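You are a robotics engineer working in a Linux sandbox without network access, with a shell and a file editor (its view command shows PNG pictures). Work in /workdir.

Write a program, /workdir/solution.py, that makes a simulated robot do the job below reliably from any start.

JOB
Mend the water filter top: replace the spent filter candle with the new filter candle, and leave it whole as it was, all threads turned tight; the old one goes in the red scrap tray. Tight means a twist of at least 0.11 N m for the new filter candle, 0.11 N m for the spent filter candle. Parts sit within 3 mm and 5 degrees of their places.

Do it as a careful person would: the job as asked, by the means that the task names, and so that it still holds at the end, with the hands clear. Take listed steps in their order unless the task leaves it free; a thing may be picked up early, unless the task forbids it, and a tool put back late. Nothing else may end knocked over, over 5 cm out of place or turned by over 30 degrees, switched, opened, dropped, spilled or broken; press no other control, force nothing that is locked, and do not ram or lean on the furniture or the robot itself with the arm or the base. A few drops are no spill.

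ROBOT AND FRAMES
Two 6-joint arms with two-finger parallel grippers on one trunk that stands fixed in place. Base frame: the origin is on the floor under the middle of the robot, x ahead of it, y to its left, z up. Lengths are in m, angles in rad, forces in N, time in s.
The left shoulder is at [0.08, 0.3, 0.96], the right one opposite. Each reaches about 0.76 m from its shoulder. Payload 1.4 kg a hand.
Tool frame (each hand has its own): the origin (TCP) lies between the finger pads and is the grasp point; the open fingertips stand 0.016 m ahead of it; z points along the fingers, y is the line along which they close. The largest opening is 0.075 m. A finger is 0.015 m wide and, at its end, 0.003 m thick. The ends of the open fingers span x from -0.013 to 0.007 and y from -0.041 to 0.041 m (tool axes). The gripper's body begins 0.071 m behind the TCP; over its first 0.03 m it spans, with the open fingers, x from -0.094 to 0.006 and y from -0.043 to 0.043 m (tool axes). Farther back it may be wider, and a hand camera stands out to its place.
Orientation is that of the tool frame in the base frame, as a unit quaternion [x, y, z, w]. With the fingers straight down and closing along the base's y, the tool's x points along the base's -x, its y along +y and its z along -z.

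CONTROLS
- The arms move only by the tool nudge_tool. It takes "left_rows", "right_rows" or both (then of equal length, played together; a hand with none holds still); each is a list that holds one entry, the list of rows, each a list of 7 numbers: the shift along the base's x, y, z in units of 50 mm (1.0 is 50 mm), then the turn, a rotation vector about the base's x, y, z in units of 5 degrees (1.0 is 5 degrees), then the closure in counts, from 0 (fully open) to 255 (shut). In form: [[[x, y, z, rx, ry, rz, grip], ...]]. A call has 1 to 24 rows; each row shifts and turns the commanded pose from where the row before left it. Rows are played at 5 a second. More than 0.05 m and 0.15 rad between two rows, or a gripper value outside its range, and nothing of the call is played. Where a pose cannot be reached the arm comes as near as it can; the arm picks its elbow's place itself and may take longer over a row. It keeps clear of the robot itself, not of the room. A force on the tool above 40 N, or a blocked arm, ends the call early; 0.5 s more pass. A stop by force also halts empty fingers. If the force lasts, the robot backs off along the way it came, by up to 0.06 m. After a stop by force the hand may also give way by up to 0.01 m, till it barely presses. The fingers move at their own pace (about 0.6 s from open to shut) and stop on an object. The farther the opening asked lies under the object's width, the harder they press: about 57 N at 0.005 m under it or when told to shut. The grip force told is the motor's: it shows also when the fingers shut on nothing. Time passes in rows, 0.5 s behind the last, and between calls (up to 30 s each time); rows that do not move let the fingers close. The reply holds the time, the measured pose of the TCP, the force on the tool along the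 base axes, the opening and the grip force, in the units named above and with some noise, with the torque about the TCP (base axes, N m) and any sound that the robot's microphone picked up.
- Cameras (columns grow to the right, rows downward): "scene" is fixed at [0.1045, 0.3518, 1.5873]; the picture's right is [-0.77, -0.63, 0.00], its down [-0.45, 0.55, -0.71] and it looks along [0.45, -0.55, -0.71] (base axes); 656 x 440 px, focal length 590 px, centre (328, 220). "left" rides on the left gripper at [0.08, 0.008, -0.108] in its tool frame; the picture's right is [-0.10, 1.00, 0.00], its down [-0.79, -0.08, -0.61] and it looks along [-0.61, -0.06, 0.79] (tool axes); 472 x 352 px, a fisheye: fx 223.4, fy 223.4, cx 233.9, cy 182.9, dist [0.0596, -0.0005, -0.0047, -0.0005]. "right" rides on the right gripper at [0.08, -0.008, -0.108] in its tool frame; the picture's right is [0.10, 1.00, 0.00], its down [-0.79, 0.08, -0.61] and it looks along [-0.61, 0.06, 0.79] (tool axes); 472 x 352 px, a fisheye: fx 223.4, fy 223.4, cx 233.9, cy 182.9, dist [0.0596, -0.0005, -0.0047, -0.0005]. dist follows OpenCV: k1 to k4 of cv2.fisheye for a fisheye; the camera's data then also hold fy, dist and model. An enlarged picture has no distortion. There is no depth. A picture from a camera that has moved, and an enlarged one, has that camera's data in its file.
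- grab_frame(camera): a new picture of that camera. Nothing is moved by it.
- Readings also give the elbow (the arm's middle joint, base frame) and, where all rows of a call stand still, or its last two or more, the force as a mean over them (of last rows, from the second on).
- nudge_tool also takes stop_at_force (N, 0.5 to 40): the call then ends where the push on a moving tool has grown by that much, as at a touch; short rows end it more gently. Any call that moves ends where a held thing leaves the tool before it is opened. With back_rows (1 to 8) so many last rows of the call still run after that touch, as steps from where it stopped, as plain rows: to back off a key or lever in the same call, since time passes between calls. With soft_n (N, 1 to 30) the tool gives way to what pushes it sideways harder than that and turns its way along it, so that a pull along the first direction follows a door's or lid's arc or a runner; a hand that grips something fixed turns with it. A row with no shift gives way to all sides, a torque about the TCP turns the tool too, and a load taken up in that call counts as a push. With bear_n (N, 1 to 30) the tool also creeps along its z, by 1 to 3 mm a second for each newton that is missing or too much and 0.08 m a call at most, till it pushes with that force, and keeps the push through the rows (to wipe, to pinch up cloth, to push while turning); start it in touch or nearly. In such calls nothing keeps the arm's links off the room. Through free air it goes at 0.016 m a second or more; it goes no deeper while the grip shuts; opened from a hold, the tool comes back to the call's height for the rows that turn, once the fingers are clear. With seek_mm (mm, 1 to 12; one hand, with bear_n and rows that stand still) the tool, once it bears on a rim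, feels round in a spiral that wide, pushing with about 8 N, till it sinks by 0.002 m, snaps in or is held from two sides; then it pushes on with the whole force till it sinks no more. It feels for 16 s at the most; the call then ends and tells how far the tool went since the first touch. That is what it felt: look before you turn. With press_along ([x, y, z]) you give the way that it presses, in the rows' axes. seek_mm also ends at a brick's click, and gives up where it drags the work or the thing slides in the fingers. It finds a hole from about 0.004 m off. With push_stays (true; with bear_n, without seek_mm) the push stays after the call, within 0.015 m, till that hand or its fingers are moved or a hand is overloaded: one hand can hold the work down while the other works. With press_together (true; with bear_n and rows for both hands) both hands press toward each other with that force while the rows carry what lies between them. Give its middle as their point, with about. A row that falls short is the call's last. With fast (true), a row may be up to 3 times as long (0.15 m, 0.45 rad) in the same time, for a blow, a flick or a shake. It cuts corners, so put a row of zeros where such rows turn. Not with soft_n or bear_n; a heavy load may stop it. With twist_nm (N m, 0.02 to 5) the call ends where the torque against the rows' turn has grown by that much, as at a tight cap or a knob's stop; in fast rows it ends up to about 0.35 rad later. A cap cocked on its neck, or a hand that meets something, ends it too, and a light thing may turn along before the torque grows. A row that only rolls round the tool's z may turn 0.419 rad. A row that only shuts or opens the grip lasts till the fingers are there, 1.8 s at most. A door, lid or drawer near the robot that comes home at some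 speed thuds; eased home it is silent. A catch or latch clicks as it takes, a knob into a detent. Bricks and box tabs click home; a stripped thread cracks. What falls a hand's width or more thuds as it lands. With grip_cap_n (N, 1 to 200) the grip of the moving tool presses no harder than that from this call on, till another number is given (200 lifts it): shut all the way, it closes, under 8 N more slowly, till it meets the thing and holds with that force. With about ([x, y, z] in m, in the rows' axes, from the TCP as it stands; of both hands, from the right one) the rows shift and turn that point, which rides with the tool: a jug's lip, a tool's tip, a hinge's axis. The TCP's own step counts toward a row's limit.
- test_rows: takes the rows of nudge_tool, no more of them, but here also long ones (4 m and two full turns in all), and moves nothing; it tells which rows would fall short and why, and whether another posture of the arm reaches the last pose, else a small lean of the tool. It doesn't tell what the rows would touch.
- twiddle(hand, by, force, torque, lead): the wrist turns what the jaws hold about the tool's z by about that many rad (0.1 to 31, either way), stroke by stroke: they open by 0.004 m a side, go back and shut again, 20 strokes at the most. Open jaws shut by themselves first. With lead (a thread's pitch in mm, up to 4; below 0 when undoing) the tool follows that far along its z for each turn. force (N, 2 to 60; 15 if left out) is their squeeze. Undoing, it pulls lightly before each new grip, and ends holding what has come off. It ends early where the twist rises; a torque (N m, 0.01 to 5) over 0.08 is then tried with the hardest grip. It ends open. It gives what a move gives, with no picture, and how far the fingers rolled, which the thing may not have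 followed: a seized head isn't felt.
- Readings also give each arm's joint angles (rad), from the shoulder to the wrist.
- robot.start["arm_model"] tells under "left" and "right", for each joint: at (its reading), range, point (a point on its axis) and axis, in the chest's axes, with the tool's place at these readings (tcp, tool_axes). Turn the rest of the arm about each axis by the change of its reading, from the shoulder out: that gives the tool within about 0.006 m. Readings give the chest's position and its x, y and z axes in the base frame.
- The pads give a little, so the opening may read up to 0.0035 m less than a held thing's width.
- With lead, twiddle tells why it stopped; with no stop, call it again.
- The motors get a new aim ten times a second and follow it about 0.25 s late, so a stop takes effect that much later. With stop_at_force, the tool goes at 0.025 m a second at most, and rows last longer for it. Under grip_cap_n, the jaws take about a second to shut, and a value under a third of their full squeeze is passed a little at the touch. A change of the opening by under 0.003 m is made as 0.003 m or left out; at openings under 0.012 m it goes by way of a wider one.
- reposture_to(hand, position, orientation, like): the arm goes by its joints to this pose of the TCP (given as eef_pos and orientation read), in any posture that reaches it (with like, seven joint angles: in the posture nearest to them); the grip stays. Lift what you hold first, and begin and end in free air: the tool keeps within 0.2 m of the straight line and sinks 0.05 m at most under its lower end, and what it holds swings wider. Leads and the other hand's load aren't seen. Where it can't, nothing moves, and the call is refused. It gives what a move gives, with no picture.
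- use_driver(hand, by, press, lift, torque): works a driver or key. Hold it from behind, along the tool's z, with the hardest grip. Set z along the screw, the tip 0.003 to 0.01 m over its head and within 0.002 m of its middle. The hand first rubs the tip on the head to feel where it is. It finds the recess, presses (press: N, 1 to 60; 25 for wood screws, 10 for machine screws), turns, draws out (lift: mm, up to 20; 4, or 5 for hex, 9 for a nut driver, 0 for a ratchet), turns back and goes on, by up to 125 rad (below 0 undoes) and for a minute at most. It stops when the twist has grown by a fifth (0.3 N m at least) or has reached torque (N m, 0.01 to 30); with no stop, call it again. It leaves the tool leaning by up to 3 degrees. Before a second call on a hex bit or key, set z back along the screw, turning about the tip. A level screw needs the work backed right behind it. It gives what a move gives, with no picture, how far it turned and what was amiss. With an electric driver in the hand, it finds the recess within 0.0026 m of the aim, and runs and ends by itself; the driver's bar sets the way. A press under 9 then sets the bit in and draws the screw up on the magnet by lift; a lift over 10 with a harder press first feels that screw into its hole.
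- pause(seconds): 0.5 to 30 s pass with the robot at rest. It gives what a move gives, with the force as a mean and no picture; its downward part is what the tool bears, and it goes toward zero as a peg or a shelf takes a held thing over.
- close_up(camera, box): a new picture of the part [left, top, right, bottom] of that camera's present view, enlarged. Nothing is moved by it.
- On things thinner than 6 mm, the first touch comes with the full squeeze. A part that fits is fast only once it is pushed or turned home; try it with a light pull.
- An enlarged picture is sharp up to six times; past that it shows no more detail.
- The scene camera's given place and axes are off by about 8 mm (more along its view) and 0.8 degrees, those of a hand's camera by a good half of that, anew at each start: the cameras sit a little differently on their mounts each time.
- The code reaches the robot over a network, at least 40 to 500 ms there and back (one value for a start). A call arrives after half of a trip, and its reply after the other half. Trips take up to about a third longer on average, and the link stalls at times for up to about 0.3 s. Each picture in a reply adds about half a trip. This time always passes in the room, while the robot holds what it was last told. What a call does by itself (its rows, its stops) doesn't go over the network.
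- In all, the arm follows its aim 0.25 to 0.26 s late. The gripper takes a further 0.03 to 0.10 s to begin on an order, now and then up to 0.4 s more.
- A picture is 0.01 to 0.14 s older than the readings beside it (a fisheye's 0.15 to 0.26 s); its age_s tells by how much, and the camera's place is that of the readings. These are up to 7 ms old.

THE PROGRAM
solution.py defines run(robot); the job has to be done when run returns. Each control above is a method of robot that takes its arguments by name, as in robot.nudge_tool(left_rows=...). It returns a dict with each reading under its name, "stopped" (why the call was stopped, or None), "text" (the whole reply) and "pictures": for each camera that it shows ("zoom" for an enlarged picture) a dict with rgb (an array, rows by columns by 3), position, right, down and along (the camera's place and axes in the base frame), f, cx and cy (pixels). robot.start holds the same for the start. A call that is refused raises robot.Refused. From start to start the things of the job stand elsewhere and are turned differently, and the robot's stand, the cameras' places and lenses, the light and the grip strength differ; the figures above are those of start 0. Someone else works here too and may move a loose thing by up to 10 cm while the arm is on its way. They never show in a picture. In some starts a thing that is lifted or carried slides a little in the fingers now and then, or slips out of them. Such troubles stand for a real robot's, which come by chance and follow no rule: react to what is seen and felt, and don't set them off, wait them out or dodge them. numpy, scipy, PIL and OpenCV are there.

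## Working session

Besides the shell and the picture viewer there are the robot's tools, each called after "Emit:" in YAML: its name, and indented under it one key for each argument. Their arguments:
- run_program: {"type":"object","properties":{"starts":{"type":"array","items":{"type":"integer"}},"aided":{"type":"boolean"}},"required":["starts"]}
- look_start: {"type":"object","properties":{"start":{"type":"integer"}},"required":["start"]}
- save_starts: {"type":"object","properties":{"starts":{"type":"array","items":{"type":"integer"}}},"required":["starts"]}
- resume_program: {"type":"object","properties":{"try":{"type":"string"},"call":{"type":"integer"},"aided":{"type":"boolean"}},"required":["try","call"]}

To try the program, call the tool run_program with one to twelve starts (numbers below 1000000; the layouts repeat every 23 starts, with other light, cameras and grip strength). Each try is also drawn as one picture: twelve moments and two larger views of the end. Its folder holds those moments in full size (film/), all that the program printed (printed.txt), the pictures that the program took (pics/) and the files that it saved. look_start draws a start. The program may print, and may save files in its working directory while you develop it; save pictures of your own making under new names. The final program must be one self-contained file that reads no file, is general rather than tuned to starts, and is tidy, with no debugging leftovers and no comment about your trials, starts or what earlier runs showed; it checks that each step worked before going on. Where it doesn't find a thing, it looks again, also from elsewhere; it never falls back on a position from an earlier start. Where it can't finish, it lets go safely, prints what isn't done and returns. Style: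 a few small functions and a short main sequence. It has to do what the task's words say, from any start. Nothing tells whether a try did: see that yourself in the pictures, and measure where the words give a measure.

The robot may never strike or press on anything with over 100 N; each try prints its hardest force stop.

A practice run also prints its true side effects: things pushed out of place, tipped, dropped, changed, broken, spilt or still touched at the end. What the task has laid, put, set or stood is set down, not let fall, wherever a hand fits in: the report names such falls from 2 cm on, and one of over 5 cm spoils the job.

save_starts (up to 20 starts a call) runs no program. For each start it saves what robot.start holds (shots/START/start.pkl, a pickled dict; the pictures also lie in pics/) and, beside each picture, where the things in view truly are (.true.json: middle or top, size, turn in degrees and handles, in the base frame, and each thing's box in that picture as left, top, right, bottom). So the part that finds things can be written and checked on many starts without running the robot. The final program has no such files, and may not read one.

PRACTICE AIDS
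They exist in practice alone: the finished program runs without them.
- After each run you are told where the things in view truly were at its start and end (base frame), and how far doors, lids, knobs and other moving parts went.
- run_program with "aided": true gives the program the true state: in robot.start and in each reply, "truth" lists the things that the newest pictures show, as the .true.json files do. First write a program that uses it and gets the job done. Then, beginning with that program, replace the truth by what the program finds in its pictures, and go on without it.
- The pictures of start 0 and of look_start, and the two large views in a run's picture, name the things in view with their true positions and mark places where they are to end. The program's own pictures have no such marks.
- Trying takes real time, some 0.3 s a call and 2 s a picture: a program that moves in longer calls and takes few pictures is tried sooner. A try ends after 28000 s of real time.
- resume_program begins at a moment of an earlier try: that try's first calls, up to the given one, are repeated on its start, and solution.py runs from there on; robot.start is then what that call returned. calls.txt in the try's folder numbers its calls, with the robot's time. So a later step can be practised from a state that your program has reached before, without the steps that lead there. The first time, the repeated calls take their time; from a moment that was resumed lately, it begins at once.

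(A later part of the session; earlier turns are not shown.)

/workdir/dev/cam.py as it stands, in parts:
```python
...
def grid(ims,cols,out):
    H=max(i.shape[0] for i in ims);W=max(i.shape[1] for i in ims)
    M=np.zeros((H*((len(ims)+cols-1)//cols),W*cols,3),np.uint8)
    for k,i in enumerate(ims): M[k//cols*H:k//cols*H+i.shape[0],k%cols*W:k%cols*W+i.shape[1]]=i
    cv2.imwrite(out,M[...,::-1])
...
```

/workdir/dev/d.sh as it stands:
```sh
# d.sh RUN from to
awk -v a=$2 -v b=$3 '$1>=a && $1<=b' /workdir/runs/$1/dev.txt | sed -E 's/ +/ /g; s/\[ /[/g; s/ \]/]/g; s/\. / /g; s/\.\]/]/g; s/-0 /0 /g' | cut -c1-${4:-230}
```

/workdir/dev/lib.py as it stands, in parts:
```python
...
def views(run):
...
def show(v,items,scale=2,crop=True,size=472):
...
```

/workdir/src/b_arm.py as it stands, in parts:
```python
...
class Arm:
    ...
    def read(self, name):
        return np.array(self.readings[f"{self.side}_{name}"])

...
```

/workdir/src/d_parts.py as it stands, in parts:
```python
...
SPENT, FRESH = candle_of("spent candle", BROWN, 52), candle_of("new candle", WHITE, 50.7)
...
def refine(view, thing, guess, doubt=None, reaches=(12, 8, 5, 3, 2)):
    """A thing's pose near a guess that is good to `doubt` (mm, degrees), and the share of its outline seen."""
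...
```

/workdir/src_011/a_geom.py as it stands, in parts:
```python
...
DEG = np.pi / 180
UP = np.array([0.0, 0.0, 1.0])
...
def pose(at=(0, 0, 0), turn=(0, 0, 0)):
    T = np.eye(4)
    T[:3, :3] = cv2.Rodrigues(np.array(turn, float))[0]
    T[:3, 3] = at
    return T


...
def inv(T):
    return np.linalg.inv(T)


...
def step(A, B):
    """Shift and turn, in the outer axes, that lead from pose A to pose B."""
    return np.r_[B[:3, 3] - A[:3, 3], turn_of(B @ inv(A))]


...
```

```bash
cd /workdir && for s in 26 27 28 32 33 34; do echo == $s; bash dev/d.sh 012_start$s 0 1400 200 | cut -d' ' -f1,3- | grep -E "start_thread" | sed -E 's/screw_in.start_thread.//' | head -24; done
```

```text
== 26
254 line_up.hover.check_hold SEE new can 0.69 [-5.6 -204.3 142.5] tilt [-0.5 -0.1] T[-5 -205 139] y103 t2 T[-9 -208 61] y-78 t0
254 line_up SEE chamber 0.63 [-7.8 -207 61.4] tilt [1.5 -0.6] T[-9 -208 61] y-78 t0 
257 line_up.hover.check_hold SEE new can 0.48 [-8.5 -207.1 62.7] tilt [-0.3 -0.2] T[-9 -207 61] y103 t3 T[-9 -208 61] y-78 t0
257 line_up SEE chamber 0.56 [-8.3 -207.3 62] tilt [1.3 0.2] T[-9 -208 61] y-78 t0 
263 lower PUSH 2 at [-16.7 -206.1 84.1] miss [1.9 -1 -3.7] e [-0.1 0.2 0.6 -1.3 -0.1 -0.1] F [1.4 -0.2 4.5] Tz -0.01 g50.0
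264 lower RELAX [-16.4 -205.9 84.9] T[-12 -208 57] y102 t4
265 twist PUSH 5 at [-7.7 -202.5 81] miss [-1.6 0 1.4] e [0 -0.2 0.1 0.3 -0.1 -0.1] F [-5.3 -0.2 2.1] Tz 0.01 g49.7
266 comes_off RELAX [-6.9 -202.7 82.1] T[-9 -208 54] y13 t0
267 comes_off PUSH at [-9.8 -202.9 83.8] miss [2.9 0.2 10.3] e [0 -0.5 -1.4 1.3 0 0] F [-1.8 -0.5 -6.6] Tz 0.02 g49.7
== 27
263 line_up.hover.check_hold SEE new can 0.70 [4 -206.5 140.7] tilt [-0.2 -0.5] T[5 -209 138] y109 t3 T[2 -209 61] y97 t0
263 line_up SEE chamber 0.56 [2.2 -206.9 61.3] tilt [1.2 -0.2] T[2 -209 61] y97 t0 
267 line_up.hover.check_hold SEE new can 0.55 [6.3 -206.3 62.5] tilt [0.1 -0.2] T[4 -209 63] y109 t3 T[2 -209 61] y97 t0
267 line_up SEE chamber 0.59 [0.9 -206.4 60.8] tilt [1.8 0.1] T[2 -209 61] y97 t0 
272 lower MOVE short [1.4 0.7 1.8] [-0.2 -0.3 0.2] room 0.55 at [-9.5 -207 94] miss [1.4 0.7 1.8] e [0.1 0.1 -0.4 0.1 0 -0.2] F [-0.8 -0.1 -0.3] Tz 0.03 g50.0
273 lower PUSH 2 at [-11.8 -205.6 81.7] miss [3.7 -0.7 -2.9] e [0.1 0.3 0.2 -1.3 0.3 0] F [2.2 -0.2 6] Tz 0.01 g50.0
274 lower RELAX [-11.9 -206.1 82.3] T[-7 -207 57] y109 t4
275 twist PUSH 5 at [-2.1 -204.7 81.6] miss [1.4 5.3 -0.8] e [0.3 -0.4 0.9 -0.8 -0.8 0.4] F [-4.2 -1 4.7] Tz 0.01 g50.0
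276 comes_off RELAX [-2.4 -205.8 82.3] T[-3 -210 57] y19 t1
277 comes_off PUSH at [-2.5 -206.5 89.3] miss [0.2 0.7 4.9] e [0.2 -0.2 -0.8 0.8 0.2 -0.1] F [-0.2 -0.7 -1.1] Tz -0.02 g50.0
282 line_up.hover.check_hold SEE new can 0.67 [-4.3 -207.5 143.2] tilt [-0.6 -0.1] T[-2 -208 141] y109 t3 T[2 -209 61] y97 t0
282 line_up SEE chamber 0.64 [1.2 -208.9 60.7] tilt [1.3 -0.3] T[2 -209 61] y97 t0 
285 line_up.hover.check_hold SEE new can 0.48 [0.2 -209.4 63.4] tilt [-0.4 -0] T[2 -209 62] y108 t3 T[2 -209 61] y97 t0
285 line_up SEE chamber 0.49 [0.3 -209.4 60.7] tilt [1.8 0.1] T[2 -209 61] y97 t0 
289 lower PUSH 2 at [-3.7 -209.3 79.8] miss [0.6 0.5 -2.9] e [0 0.4 0 -0.5 0 -0] F [-1.4 0 3.7] Tz 0.01 g50.0
290 lower RELAX [-3.4 -208.2 80.8] T[1 -210 55] y108 t4
291 twist PUSH 5 at [2.5 -206.8 80] miss [-1.5 0.7 -1.1] e [-0.1 -0.2 0.6 0 -0.2 0.8] F [-1.4 1.3 3.7] Tz 0.05 g50.0
292 comes_off RELAX [5 -206.4 84.2] T[5 -209 58] y19 t3
293 comes_off PUSH at [6.5 -206.3 93.5] miss [-1.5 -0.1 2.7] e [0 -0.7 0.8 0 0 0.2] F [1.7 -0.1 -1] Tz -0.02 g50.0
298 line_up.hover.travel MOVE short [1.7 0.4 4.9] [0.1 -0.9 0.1] room 0.23 at [-6.8 -209.3 158.1] miss [1.7 0.4 4.9] e [0 -0.6 0.1 -0.4 -0.2 -0] F [0.6 0.8 -1.6] Tz -0.04 g50
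300 line_up.hover.check_hold SEE new can 0.65 [-4.4 -209.8 135.1] tilt [0.7 0.4] T[-2 -210 132] y108 t5 T[2 -209 61] y97 t0
300 line_up SEE chamber 0.61 [1.8 -208.7 60.9] tilt [1.2 -0.2] T[2 -209 61] y97 t0 
304 line_up.hover.check_hold SEE new can 0.55 [5.2 -209.5 60.4] tilt [0.8 0] T[3 -210 60] y108 t4 T[2 -209 61] y97 t0
304 line_up SEE chamber 0.53 [1.1 -209.3 61] tilt [1.6 0.1] T[2 -209 61] y97 t0 
== 28
237 line_up.hover.check_hold SEE new can 0.59 [-3.5 -194.6 138.2] tilt [-0.3 0.4] T[-2 -196 136] y117 t3 T[-4 -200 61] y-90 t0
237 line_up SEE chamber 0.57 [-4.7 -198.7 60.2] tilt [1.6 -0.1] T[-4 -200 61] y-90 t0 
240 line_up.hover.check_hold SEE new can 0.55 [-6.8 -197.8 62.8] tilt [-0.4 0] T[-7 -197 61] y117 t3 T[-4 -200 61] y-90 t0
240 line_up SEE chamber 0.55 [-4.4 -200.3 60.8] tilt [1.3 -0.1] T[-4 -200 61] y-90 t0 
246 lower PUSH 2 at [-14.2 -199 83.5] miss [2.5 -1.4 -4.9] e [-0.2 0.5 0.4 -1.3 0 -0] F [-1.1 0.1 7.7] Tz 0.06 g50.1
247 lower RELAX [-14.1 -199.3 83.9] T[-8 -200 56] y117 t4
248 twist PUSH 5 at [-4.6 -195 80.9] miss [-1.4 0.7 -0.4] e [-0.1 0.4 -0.5 1 -0.3 0.9] F [-0.2 -0.8 4.6] Tz 0.04 g49.8
249 comes_off RELAX [-4.1 -195.1 81.4] T[-4 -201 54] y27 t0
250 comes_off PUSH at [-7.8 -194.6 83.6] miss [3.7 -0.5 9.8] e [0 -0.7 -1.1 0.8 0 0.2] F [0.4 -0.6 -6.8] Tz -0.05 g49.8
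== 32
256 line_up.hover.travel MOVE short [-2.5 0.7 -2.8] [0.1 0.6 -0.2] room 0.47 at [-6.1 -198.1 166.9] miss [-2.5 0.7 -2.8] e [0 0.1 0.4 0.2 -0.1 0.2] F [1.8 0.3 -1] Tz -0.01 g5
258 line_up.hover.check_hold SEE new can 0.61 [-0.4 -197.9 145.3] tilt [-1.4 0.3] T[0 -197 142] y116 t1 T[-5 -200 61] y-88 t0
258 line_up SEE chamber 0.63 [-4.6 -200.1 61.9] tilt [1.4 -0.1] T[-5 -200 61] y-88 t0 
261 line_up.hover.check_hold SEE new can 0.40 [-12 -201 64.8] tilt [-0.2 -0.1] T[-7 -199 60] y116 t3 T[-5 -200 61] y-88 t0
261 line_up SEE chamber 0.53 [-4.7 -200.7 61.2] tilt [1.5 0.9] T[-5 -200 61] y-88 t0 
266 lower MOVE short [1.6 0.2 3.3] [-0.1 -0.3 0.1] room 0.67 at [-7.1 -201.4 88] miss [1.6 0.2 3.3] e [0 -0.2 -0.5 0.3 -0.1 -0.1] F [2.7 0.5 -2.1] Tz 0.0 g50.2
267 lower PUSH 2 at [-7.4 -201.5 79.4] miss [1.9 0.3 -5] e [0.1 0.7 0 -1 0.1 0.2] F [2.3 1 5.5] Tz 0.04 g50.2
268 lower RELAX [-7.6 -201.5 80.4] T[-4 -200 55] y116 t4
269 twist PUSH 5 at [-4.8 -199.5 77.9] miss [-1 -3 -1.6] e [-0.1 0.3 -0.3 0.5 0.5 0.7] F [-1.4 0.5 3.4] Tz 0.0 g50.2
270 comes_off RELAX [-4.2 -198.7 79.4] T[-5 -202 54] y26 t0
271 comes_off PUSH at [-7.1 -198.1 80.7] miss [2.9 -0.6 10.7] e [-0.1 -0.5 -1.6 1.5 0 -0] F [-2.7 -0.6 -6.8] Tz 0.01 g50.2
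== 33
243 line_up.hover.check_hold SEE new can 0.71 [-15.1 -193.9 139] tilt [1.1 0.4] T[-12 -196 136] y116 t8 T[-16 -199 61] y-78 t0
243 line_up SEE chamber 0.60 [-17.8 -195.8 60.8] tilt [1.6 0.3] T[-16 -199 61] y-78 t0 
247 line_up.hover.check_hold SEE new can 0.58 [-17 -197.9 64.7] tilt [0 0.5] T[-15 -202 63] y115 t7 T[-16 -199 61] y-78 t0
247 line_up SEE chamber 0.55 [-18.6 -194.1 61.2] tilt [1.3 1.5] T[-16 -199 61] y-78 t0 
250 lower PUSH 2 at [-31 -196.7 84.8] miss [2.5 0.2 -4] e [-0.2 0.3 0.4 -1.4 -0.3 -0.1] F [0 -0.4 5] Tz 0.01 g49.7
251 lower RELAX [-30.2 -197 85.4] T[-21 -200 57] y115 t8
252 twist PUSH 5 at [-19.5 -188.6 81.9] miss [-1.3 1.4 0.9] e [-0.1 0 -0.2 0.6 -0.8 -0] F [-2.9 0 3.7] Tz 0.03 g49.7
253 comes_off RELAX [-19 -188.8 82.6] T[-16 -201 54] y26 t6
254 comes_off PUSH at [-19 -186.6 91.3] miss [0.1 -2.3 3.3] e [-0.2 -0.2 -0.4 0.7 0 -0.2] F [0.8 0.8 -2.4] Tz 0.02 g49.7
257 line_up.hover.check_hold SEE new can 0.70 [-19.6 -195 140.9] tilt [0.4 0.5] T[-18 -198 138] y116 t7 T[-16 -199 61] y-78 t0
257 line_up SEE chamber 0.62 [-17 -195.3 61.4] tilt [1.4 0.1] T[-16 -199 61] y-78 t0 
261 line_up.hover.check_hold SEE new can 0.46 [-15.2 -192.2 60.5] tilt [0.5 -1] T[-17 -197 60] y116 t6 T[-16 -199 61] y-78 t0
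261 line_up SEE chamber 0.49 [-18 -195.5 61.3] tilt [2 0.5] T[-16 -199 61] y-78 t0 
266 lower MOVE short [-4.2 0.5 -2.9] [0.2 0.7 -0] room 0.87 at [-25.9 -198.9 102.3] miss [-4.2 0.5 -2.9] e [0 0 0.6 0.1 -0.2 0] F [-0.1 0.5 -1.7] Tz -0.02 g49.7
267 lower PUSH 2 at [-33.5 -199.4 85.2] miss [3.4 0.9 -2.8] e [0 0.6 -0.3 -0.8 0.1 0] F [-0.5 1 5.9] Tz -0.02 g49.7
268 lower RELAX [-33.8 -198.1 85.6] T[-23 -201 57] y116 t6
269 twist PUSH 5 at [-22.3 -190.3 84.6] miss [1.8 6.3 -0.2] e [0.2 0.2 -0.5 -0.1 -1.6 0.2] F [-2.2 -1.6 2.5] Tz 0.01 g49.7
270 comes_off RELAX [-22 -191 85.2] T[-19 -204 57] y26 t5
271 comes_off PUSH at [-21.9 -191 95.6] miss [-0.1 0 1.7] e [0 0 -0.5 0.7 0 -0] F [-0.8 0.5 -2.8] Tz 0.01 g49.7
274 line_up.hover.check_hold SEE new can 0.64 [-25.3 -196.9 143.5] tilt [0.1 -0.2] T[-24 -200 141] y115 t6 T[-16 -199 61] y-78 t0
274 line_up SEE chamber 0.64 [-16.9 -195 61.2] tilt [1.3 0.1] T[-16 -199 61] y-78 t0 
280 line_up.hover.check_hold SEE new can 0.58 [-15.8 -196.3 65.4] tilt [-0.2 0.4] T[-14 -199 63] y116 t6 T[-16 -199 61] y-78 t0
280 line_up SEE chamber 0.53 [-18.3 -195.7 63.4] tilt [1 1.1] T[-16 -199 61] y-78 t0 
284 lower PUSH 2 at [-31.9 -197.6 84.7] miss [1.7 -0.3 -4.2] e [0 0.3 0.6 -1.5 -0.1 -0.2] F [1.4 -0.1 7.3] Tz 0.03 g49.7
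== 34
247 line_up.hover.check_hold SEE new can 0.67 [4.3 -195.7 141.3] tilt [-0.9 0.1] T[5 -197 139] y156 t3 T[-5 -199 61] y-89 t0
247 line_up SEE chamber 0.63 [-4.1 -196.8 61.4] tilt [1.6 0] T[-5 -199 61] y-89 t0 
250 line_up.hover.check_hold SEE new can 0.60 [-5.1 -197.5 66.2] tilt [-0.3 0.1] T[-5 -197 64] y156 t3 T[-5 -199 61] y-89 t0
250 line_up SEE chamber 0.51 [-4.9 -198.3 60.8] tilt [1.7 0.6] T[-5 -199 61] y-89 t0 
256 lower PUSH 2 at [-16.1 -198.5 81.1] miss [2.9 -0.4 -4.6] e [-0.1 0.9 -0.1 -1 -0.1 0.1] F [-0.8 -0.3 8.2] Tz 0.01 g49.8
257 lower RELAX [-15.9 -198.5 82] T[-9 -199 57] y156 t4
258 twist PUSH 5 at [-5.5 -193.2 78.6] miss [-1.1 0.8 -0.1] e [-0.1 -0.3 0.6 -0.2 -0.7 0.5] F [0.1 0.1 4.3] Tz 0.06 g49.8
259 comes_off RELAX [-5.2 -193.1 79.4] T[-5 -200 54] y67 t0
260 comes_off PUSH at [-8.1 -192.8 81.1] miss [2.9 -0.3 10.4] e [0 -1.1 -0.9 1.1 0 0.1] F [-0.8 -0.4 -8.3] Tz 0.02 g49.8
```

```bash
cd /workdir && cat > dev/ih.py <<'E'
exec(open('/workdir/dev/lib.py').read())
np.set_printoptions(precision=1)
ims=[]
for r in sys.argv[2:]:
    run='/workdir/runs/'+r; V=views(run); log=pickle.load(open(run+'/log.pkl','rb')); tr={}; k=0
    for i,e in enumerate(log):
        for t in e[2].get('truth') or []: tr[t['name']]=t
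        if i in V and 'right' in V[i].tag and any(w in V[i].tag for w in sys.argv[1].split(',')) and 'screw_in' in V[i].tag and k<2:
            k+=1; v=V[i]; g=v.camera@inv(v.mount)@inv(FRESH.grip); t=tr['new filter candle']
            T,s=max((refine(v,FRESH,g@pose(.053*UP,(0,a*DEG,0))@pose((0,0,-.053+z)),np.array([4,1,5,.7,6,.1])) for a in(-5,0,5) for z in(-.004,.003)),key=lambda f:f[1])
            print(r[4:],v.tag[:30],'%.2f'%s,'tilt',T[:2,2]/DEG,'nominal',g[:2,2]/DEG,'off',step(g,T)[:3]*1000,'true',t['tilt'])
            v.tag=r[9:]+' %d'%i; ims.append(show(v,[(FRESH,T)],size=290))
grid(ims,6,'/workdir/tmp/a.png')
E
python3 dev/ih.py follow_chamber,check_hold 012_start26 012_start27 012_start28 012_start32 012_start33 012_start34 012_start30 011_start0 011_start3| sed -E 's/ +/ /g; s/\[ /[/g'
```

```text
start26 250 screw_in.follow_chamber.fi 0.69 tilt [-2.7 0.9] nominal [-1. 0.4] off [1.8 -0.4 0.5] true 2
start26 254 screw_in.start_thread.line 0.72 tilt [-2.8 0.1] nominal [-0.3 -0.2] off [2.2 -0.1 0.5] true 2
start27 256 screw_in.follow_chamber.fi 0.65 tilt [-0.4 -0.3] nominal [1.4 -0.6] off [0.8 0.2 2.2] true 5
start27 263 screw_in.start_thread.line 0.69 tilt [-2.6 -0.2] nominal [0.3 -0.2] off [0.9 0.3 2.4] true 3
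start28 234 screw_in.follow_chamber.fi 0.69 tilt [-3.4 0.1] nominal [-0.2 -0.2] off [3.6 -0.6 0.2] true 3
start28 237 screw_in.start_thread.line 0.61 tilt [-2.7 0.3] nominal [0.2 0.1] off [3.5 0.1 0.1] true 3
start32 251 screw_in.follow_chamber.fi 0.67 tilt [-4.5 0.8] nominal [-0.6 0.1] off [3.4 -0.5 4.1] true 1
start32 258 screw_in.start_thread.line 0.67 tilt [-4.6 0.1] nominal [-0.4 0.1] off [3.6 0.1 4.2] true 1
start33 239 screw_in.follow_chamber.fi 0.72 tilt [3.4 -0.7] nominal [0.3 -0.3] off [1.6 -0.8 -0.5] true 8
start33 243 screw_in.start_thread.line 0.71 tilt [4.5 0.8] nominal [0.7 -0.2] off [1. -0.6 -0.1] true 8
start34 243 screw_in.follow_chamber.fi 0.72 tilt [-1.9 0.6] nominal [-0.3 0.2] off [3.2 -0.7 2.8] true 3
start34 247 screw_in.start_thread.line 0.68 tilt [-3. 0.1] nominal [-0.5 -0. ] off [3.7 0.1 2.7] true 3
start30 231 screw_in.follow_chamber.fi 0.63 tilt [5.3 -0. ] nominal [0.3 -0.3] off [3.6 -2.9 -3.8] true 11
start30 234 screw_in.start_thread.line 0.60 tilt [6.5 1.9] nominal [0. 0.2] off [3.1 -1.4 -3.5] true 11
start0 232 screw_in.line_up.check_hol 0.69 tilt [-6.7 0.1] nominal [0.1 0.2] off [3.1 0.4 0.3] true 1
start0 236 screw_in.line_up.check_hol 0.60 tilt [1.3 0.1] nominal [6.3 -0. ] off [2.5 -0. -0.5] true 6
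start3 266 screw_in.line_up.check_hol 0.65 tilt [-3.4 -0.2] nominal [-0.3 -0.2] off [2. -0. -1.2] true 2
start3 271 screw_in.line_up.check_hol 0.59 tilt [-3.4 0.4] nominal [3.3 -0. ] off [3.9 -0.6 -1.2] true 6
```

View /workdir/tmp/a.png

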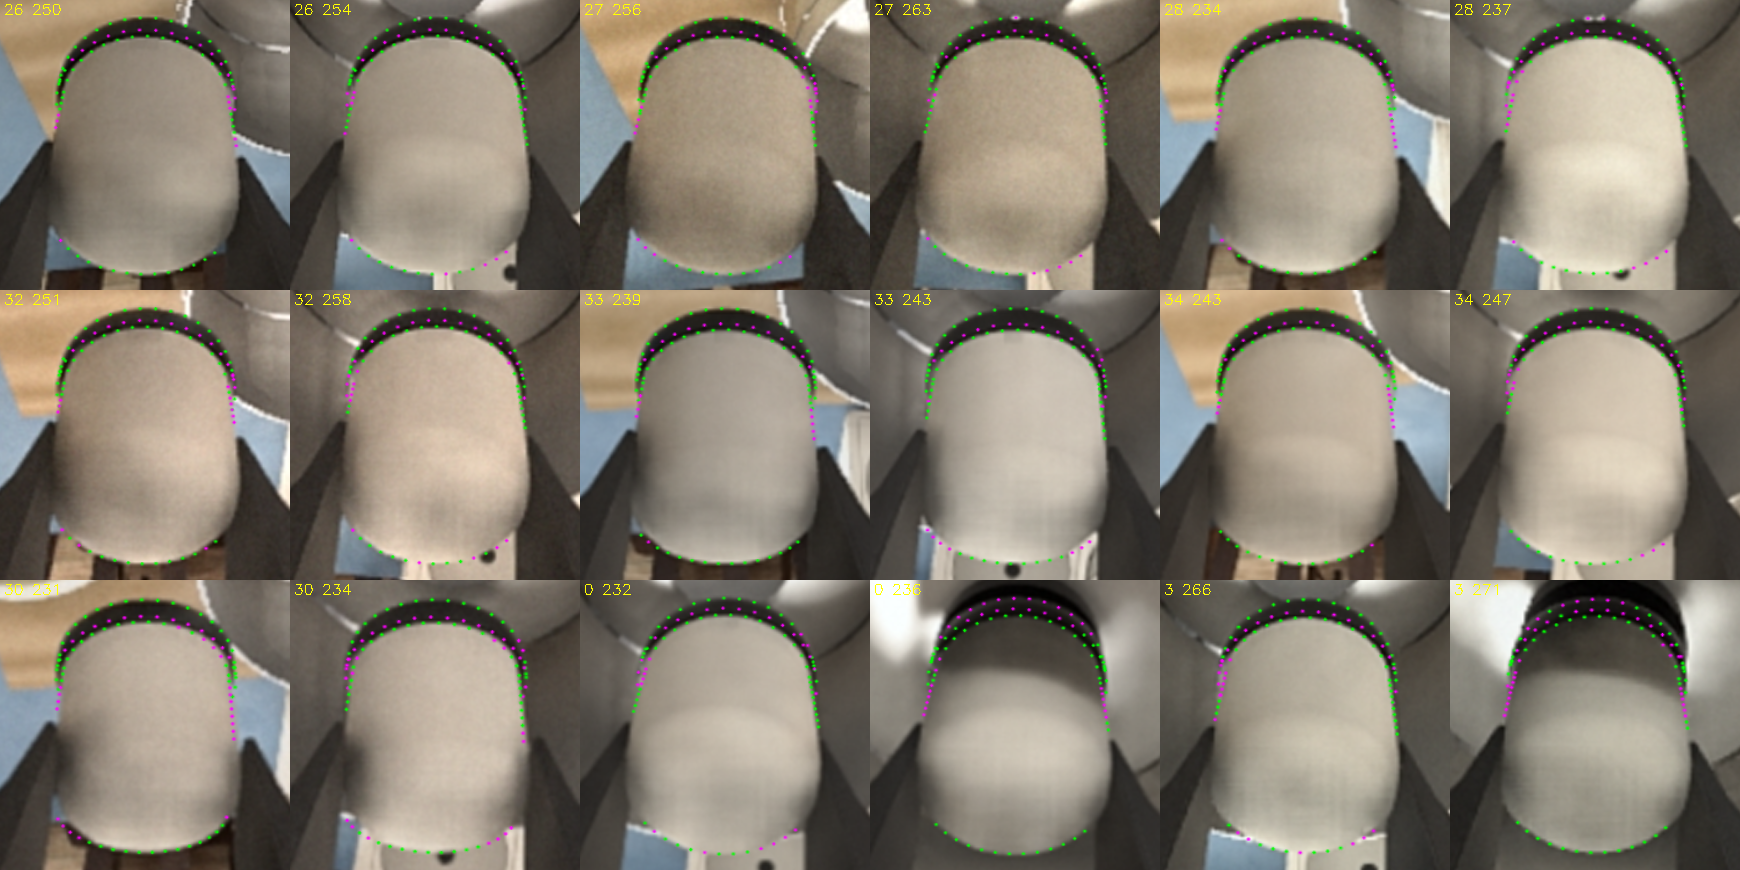

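```bash
cd /workdir; wc -l src/*.py; cat src/a_geom.py src/b_arm.py
```

```text
   65 src/a_geom.py
  183 src/b_arm.py
  177 src/c_vision.py
  180 src/d_parts.py
  392 src/e_job.py
  997 total
import cv2
import numpy as np
from scipy.linalg import block_diag
from scipy.ndimage import map_coordinates
from scipy.optimize import least_squares
from scipy.spatial.transform import Rotation

DEG = np.pi / 180
UP = np.array([0.0, 0.0, 1.0])


class Trouble(Exception):
    """A step did not work."""


# ---------------------------------------------------------------- poses (4 x 4)

def pose(at=(0, 0, 0), turn=(0, 0, 0)):
    T = np.eye(4)
    T[:3, :3] = cv2.Rodrigues(np.array(turn, float))[0]
    T[:3, 3] = at
    return T


def turn_of(T):
    return Rotation.from_matrix(T[:3, :3]).as_rotvec()


def inv(T):
    return np.linalg.inv(T)


def apply(T, points):
    return np.asarray(points) @ T[:3, :3].T + T[:3, 3]


def norm(v):
    return np.linalg.norm(v, axis=-1)


def unit(v):
    return v / (norm(v)[..., None] + 1e-12)


def step(A, B):
    """Shift and turn, in the outer axes, that lead from pose A to pose B."""
    return np.r_[B[:3, 3] - A[:3, 3], turn_of(B @ inv(A))]


def stepped(T, by):
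    """T shifted and turned about its own origin, in the outer axes."""
    out = pose(turn=np.r_[by, 0, 0, 0][3:6]) @ T
    out[:3, 3] = T[:3, 3] + by[:3]
    return out


def raised(T, height):
    return stepped(T, height * UP)


def pointing(at, heading, lean=0.0):
    """Fingers down with the camera behind them, then leant forward along the heading."""
    return pose(at, heading * UP) @ pose(turn=(0, np.pi - lean, 0))


# ---------------------------------------------------------------- arms

JOINTS = [0, 1, 3, 4, 5, 6]
FRICTION = np.array([0.27, 0.85, 0.8, 0.5, 0.55, 0.4]) * DEG  # how far each joint trails its aim
STIFFNESS = np.array([80, 80, 80, 10, 10, 10])  # N m a radian
OPEN = 0.075
IN_FRONT = np.array([0.5, 0, 0.747])  # where the search for the work board begins


def parts_of(way, pace):
    """Fractions that cut a way into rows of at most `pace` times the longest row."""
    count = int(max(norm(way[:3]) / 0.05, norm(way[3:]) / 0.15) / pace) + 1
    return np.arange(1, count + 1) / count


class Arm:
    """One arm, moved in the frame of the work board (origin in the middle of its top)."""

    def __init__(self, robot, side, readings):
        self.robot, self.side, self.readings = robot, side, readings
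        model = robot.start["arm_model"][side]
        chest = np.array(robot.start["chest position"])
        self.rest = np.array(model["at"])[JOINTS]
        self.range = np.array(model["range"])[JOINTS]
        self.pivots = np.array(model["point"])[JOINTS] + chest
        self.axes = unit(np.array(model["axis"])[JOINTS])
        tool = Rotation.from_matrix(np.transpose(model["tool_axes"])).as_rotvec()
        self.tool = pose(model["tcp"] + chest, tool)
        self.errors = np.r_[np.zeros(6), -IN_FRONT]  # six joint offsets, then the shift from base to board
        self.doubt = np.diag(np.r_[np.array([4, 0.7, 0.7, 4, 3, 4]) * DEG, 0.2, 0.2, 0.02] ** 2)
        self.mount = self.told_mount(robot.start["pictures"][side])
        self.mount[:3, 3] = 0.08, 0.008 if side == "left" else -0.008, -0.108
        self.command = self.read_pose()
        self.target, self.way = self.joints(), np.zeros(6)  # where each joint should be, and which way it last ran
        self.sag, self.friction = np.zeros(6), FRICTION
        self.grip = 0.0
        self.load, self.hold = None, None  # the part in the hand, and the tool's pose in that part's frame

    def read(self, name):
        return np.array(self.readings[f"{self.side}_{name}"])

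    def read_pose(self):
        return pose(self.read("eef_pos"), Rotation.from_quat(self.read("orientation")).as_rotvec())

    def told_mount(self, picture):
        axes = np.transpose([picture["right"], picture["down"], picture["along"]])
        return inv(self.read_pose()) @ pose(picture["position"], Rotation.from_matrix(axes).as_rotvec())

    def joints(self):
        return self.read("joint angles")[JOINTS]

    def gap(self):
        return float(self.read("finger_gap"))

    def chain(self, q):
        """Tool pose and Jacobian at the joint angles q."""
        T, axes, pivots = np.eye(4), [], []
        for axis, pivot, angle in zip(self.axes, self.pivots, q - self.rest):
            axes.append(T[:3, :3] @ axis)
            pivots.append(apply(T, pivot))
            joint = pose(turn=axis * angle)
            joint[:3, 3] = pivot - apply(joint, pivot)
            T = T @ joint
        T = T @ self.tool
        return T, np.c_[np.cross(axes, T[:3, 3] - pivots), axes].T

    def placed(self, q, errors=None):
        """Where the tool truly is at the joint readings q."""
        errors = self.errors if errors is None else errors
        return pose(errors[6:]) @ self.chain(q + errors[:6])[0]

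    def where(self, errors=None):
        q = self.joints()
        return self.placed(q, errors) @ inv(self.chain(q)[0]) @ self.read_pose()

    def solve(self, goal, q):
        """Joint readings that bring the tool nearest to the goal, and the room left to their limits."""
        goal = pose(-self.errors[6:]) @ goal
        weights = np.repeat([10.0, 1.0], 3)
        low, high = self.range.T.copy()
        low[2] = 0.3  # the elbow is straight a little below this
        for _ in range(30):
            T, jacobian = self.chain(q + self.errors[:6])
            miss, jacobian = weights * step(T, goal), weights[:, None] * jacobian
            if norm(miss) < 2e-4:
                return q, min((q - low).min(), (high - q).min())
            for _ in range(2):
                change = np.linalg.solve(jacobian.T @ jacobian + 1e-3 * np.eye(6), jacobian.T @ miss)
                jacobian = jacobian * ~((q <= low) & (change < 0) | (q >= high) & (change > 0))
            q = np.clip(q + change * min(1, 0.4 / (abs(change).max() + 1e-9)), low, high)
        return q, -norm(miss)

    def room(self, *goals):
        """The least room to the joint limits over these poses; below zero if one is out of reach."""
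        return min(self.solve(goal, self.rest)[1] for goal in goals)

    def swing(self, goal):
        """Poses on the way to a goal by the joints, for large turns."""
        return [self.placed(q) for q in np.linspace(self.target, self.solve(goal, self.rest)[0], 6)[1:]]

    def shoulder(self):
        return self.pivots[0][:2] + self.errors[6:8]

    def heading(self, point):
        """Direction from the shoulder to a point."""
        x, y = point[:2] - self.shoulder()
        return np.arctan2(y, x)

    def aims(self, goals, pace, press):
        """Commanded poses, one a row, along straight lines through the goals, pressing down with that force."""
        here, turned_at, aims = self.placed(self.target), self.joints(), [self.command]
        for goal in goals:
            way = step(here, goal)
            for part in parts_of(way, 0.8 * pace):
                self.target = self.solve(stepped(here, way * part), self.target)[0]
                runs = abs(self.target - turned_at) > 0.0012
                self.way = np.where(runs, np.sign(self.target - turned_at), self.way)
                turned_at = np.where(runs, self.target, turned_at)
                lead = self.sag + self.way * self.friction - press * self.chain(self.target)[1][2] / STIFFNESS
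                row = step(aims[-1], self.chain(self.target + lead)[0])
                aims += [stepped(aims[-1], row * share) for share in parts_of(row, 0.98)]
            here = goal
        return aims[1:] + aims[-1:]

    def rows(self, aims):
        rows = []
        for before, aim in zip([self.command] + aims, aims):
            way = step(before, aim)
            rows.append([*map(float, way / np.repeat([0.05, 5 * DEG], 3)), self.grip])
        return rows

    def call(self, control, **arguments):
        reply = getattr(self.robot, control)(**arguments)
        self.readings.update(reply)
        return reply

    def play(self, aims, **options):
        for first in range(0, len(aims), 24):
            batch = aims[first:first + 24]
            stopped = self.call("nudge_tool", **{f"{self.side}_rows": [self.rows(batch)]}, **options)["stopped"]
            if stopped:
                self.catch_up([self.command] + batch if "row's line" in stopped else None)
                raise Trouble(stopped)
            self.command = batch[-1]

    def catch_up(self, line=None):
        """Take over the commanded pose that the robot has kept after an early end."""
        self.command, self.target = self.read_pose(), self.joints()
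        if line:
            line = [stepped(A, step(A, B) * part) for A, B in zip(line, line[1:]) for part in np.linspace(0, 1, 30)]
            self.command = min(line, key=lambda T: norm(step(T, self.command) * [1, 1, 1, 0.1, 0.1, 0.1]))

    def push(self, *goals, pace=1.2, press=0):
        """Go through the goals; the soft joints give way to whatever the hand meets."""
        self.play(self.aims(goals, pace, press))

    def move(self, *goals, pace=1.2, within=1.0):
        """Go through free air, learn what the joints trail by and correct till the readings are that close."""
        for _ in range(5):
            self.push(*goals, pace=pace)
            short = self.target - self.joints()
            self.sag = np.clip(self.sag + 0.6 * short, -3 * DEG, 3 * DEG)
            self.friction = np.clip(self.friction + 0.25 * short * self.way, FRICTION / 2, FRICTION * 2.5)
            goals = goals[-1:]
            if norm(step(self.where(), goals[0]) * [1, 1, 1, 0.1, 0.1, 0.1]) < within:
                break

    def relax(self):
        """Stop pressing on anything: aim at where the joints are."""
        self.target, self.way = self.joints(), np.zeros(6)
        self.push(self.placed(self.target))

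    def jaws(self, opening):
        self.grip = float(np.clip(255 * (1 - opening / OPEN), 0, 255))
        self.play([self.command], grip_cap_n=30)

    def look(self, hide=True):
        self.call("pause", seconds=0.5)  # a picture is older than the readings beside it
        picture = self.robot.grab_frame(camera=self.side)["pictures"][self.side]
        view = View(picture, self.where() @ self.mount)
        return hide_hand(view, self) if hide else view
```

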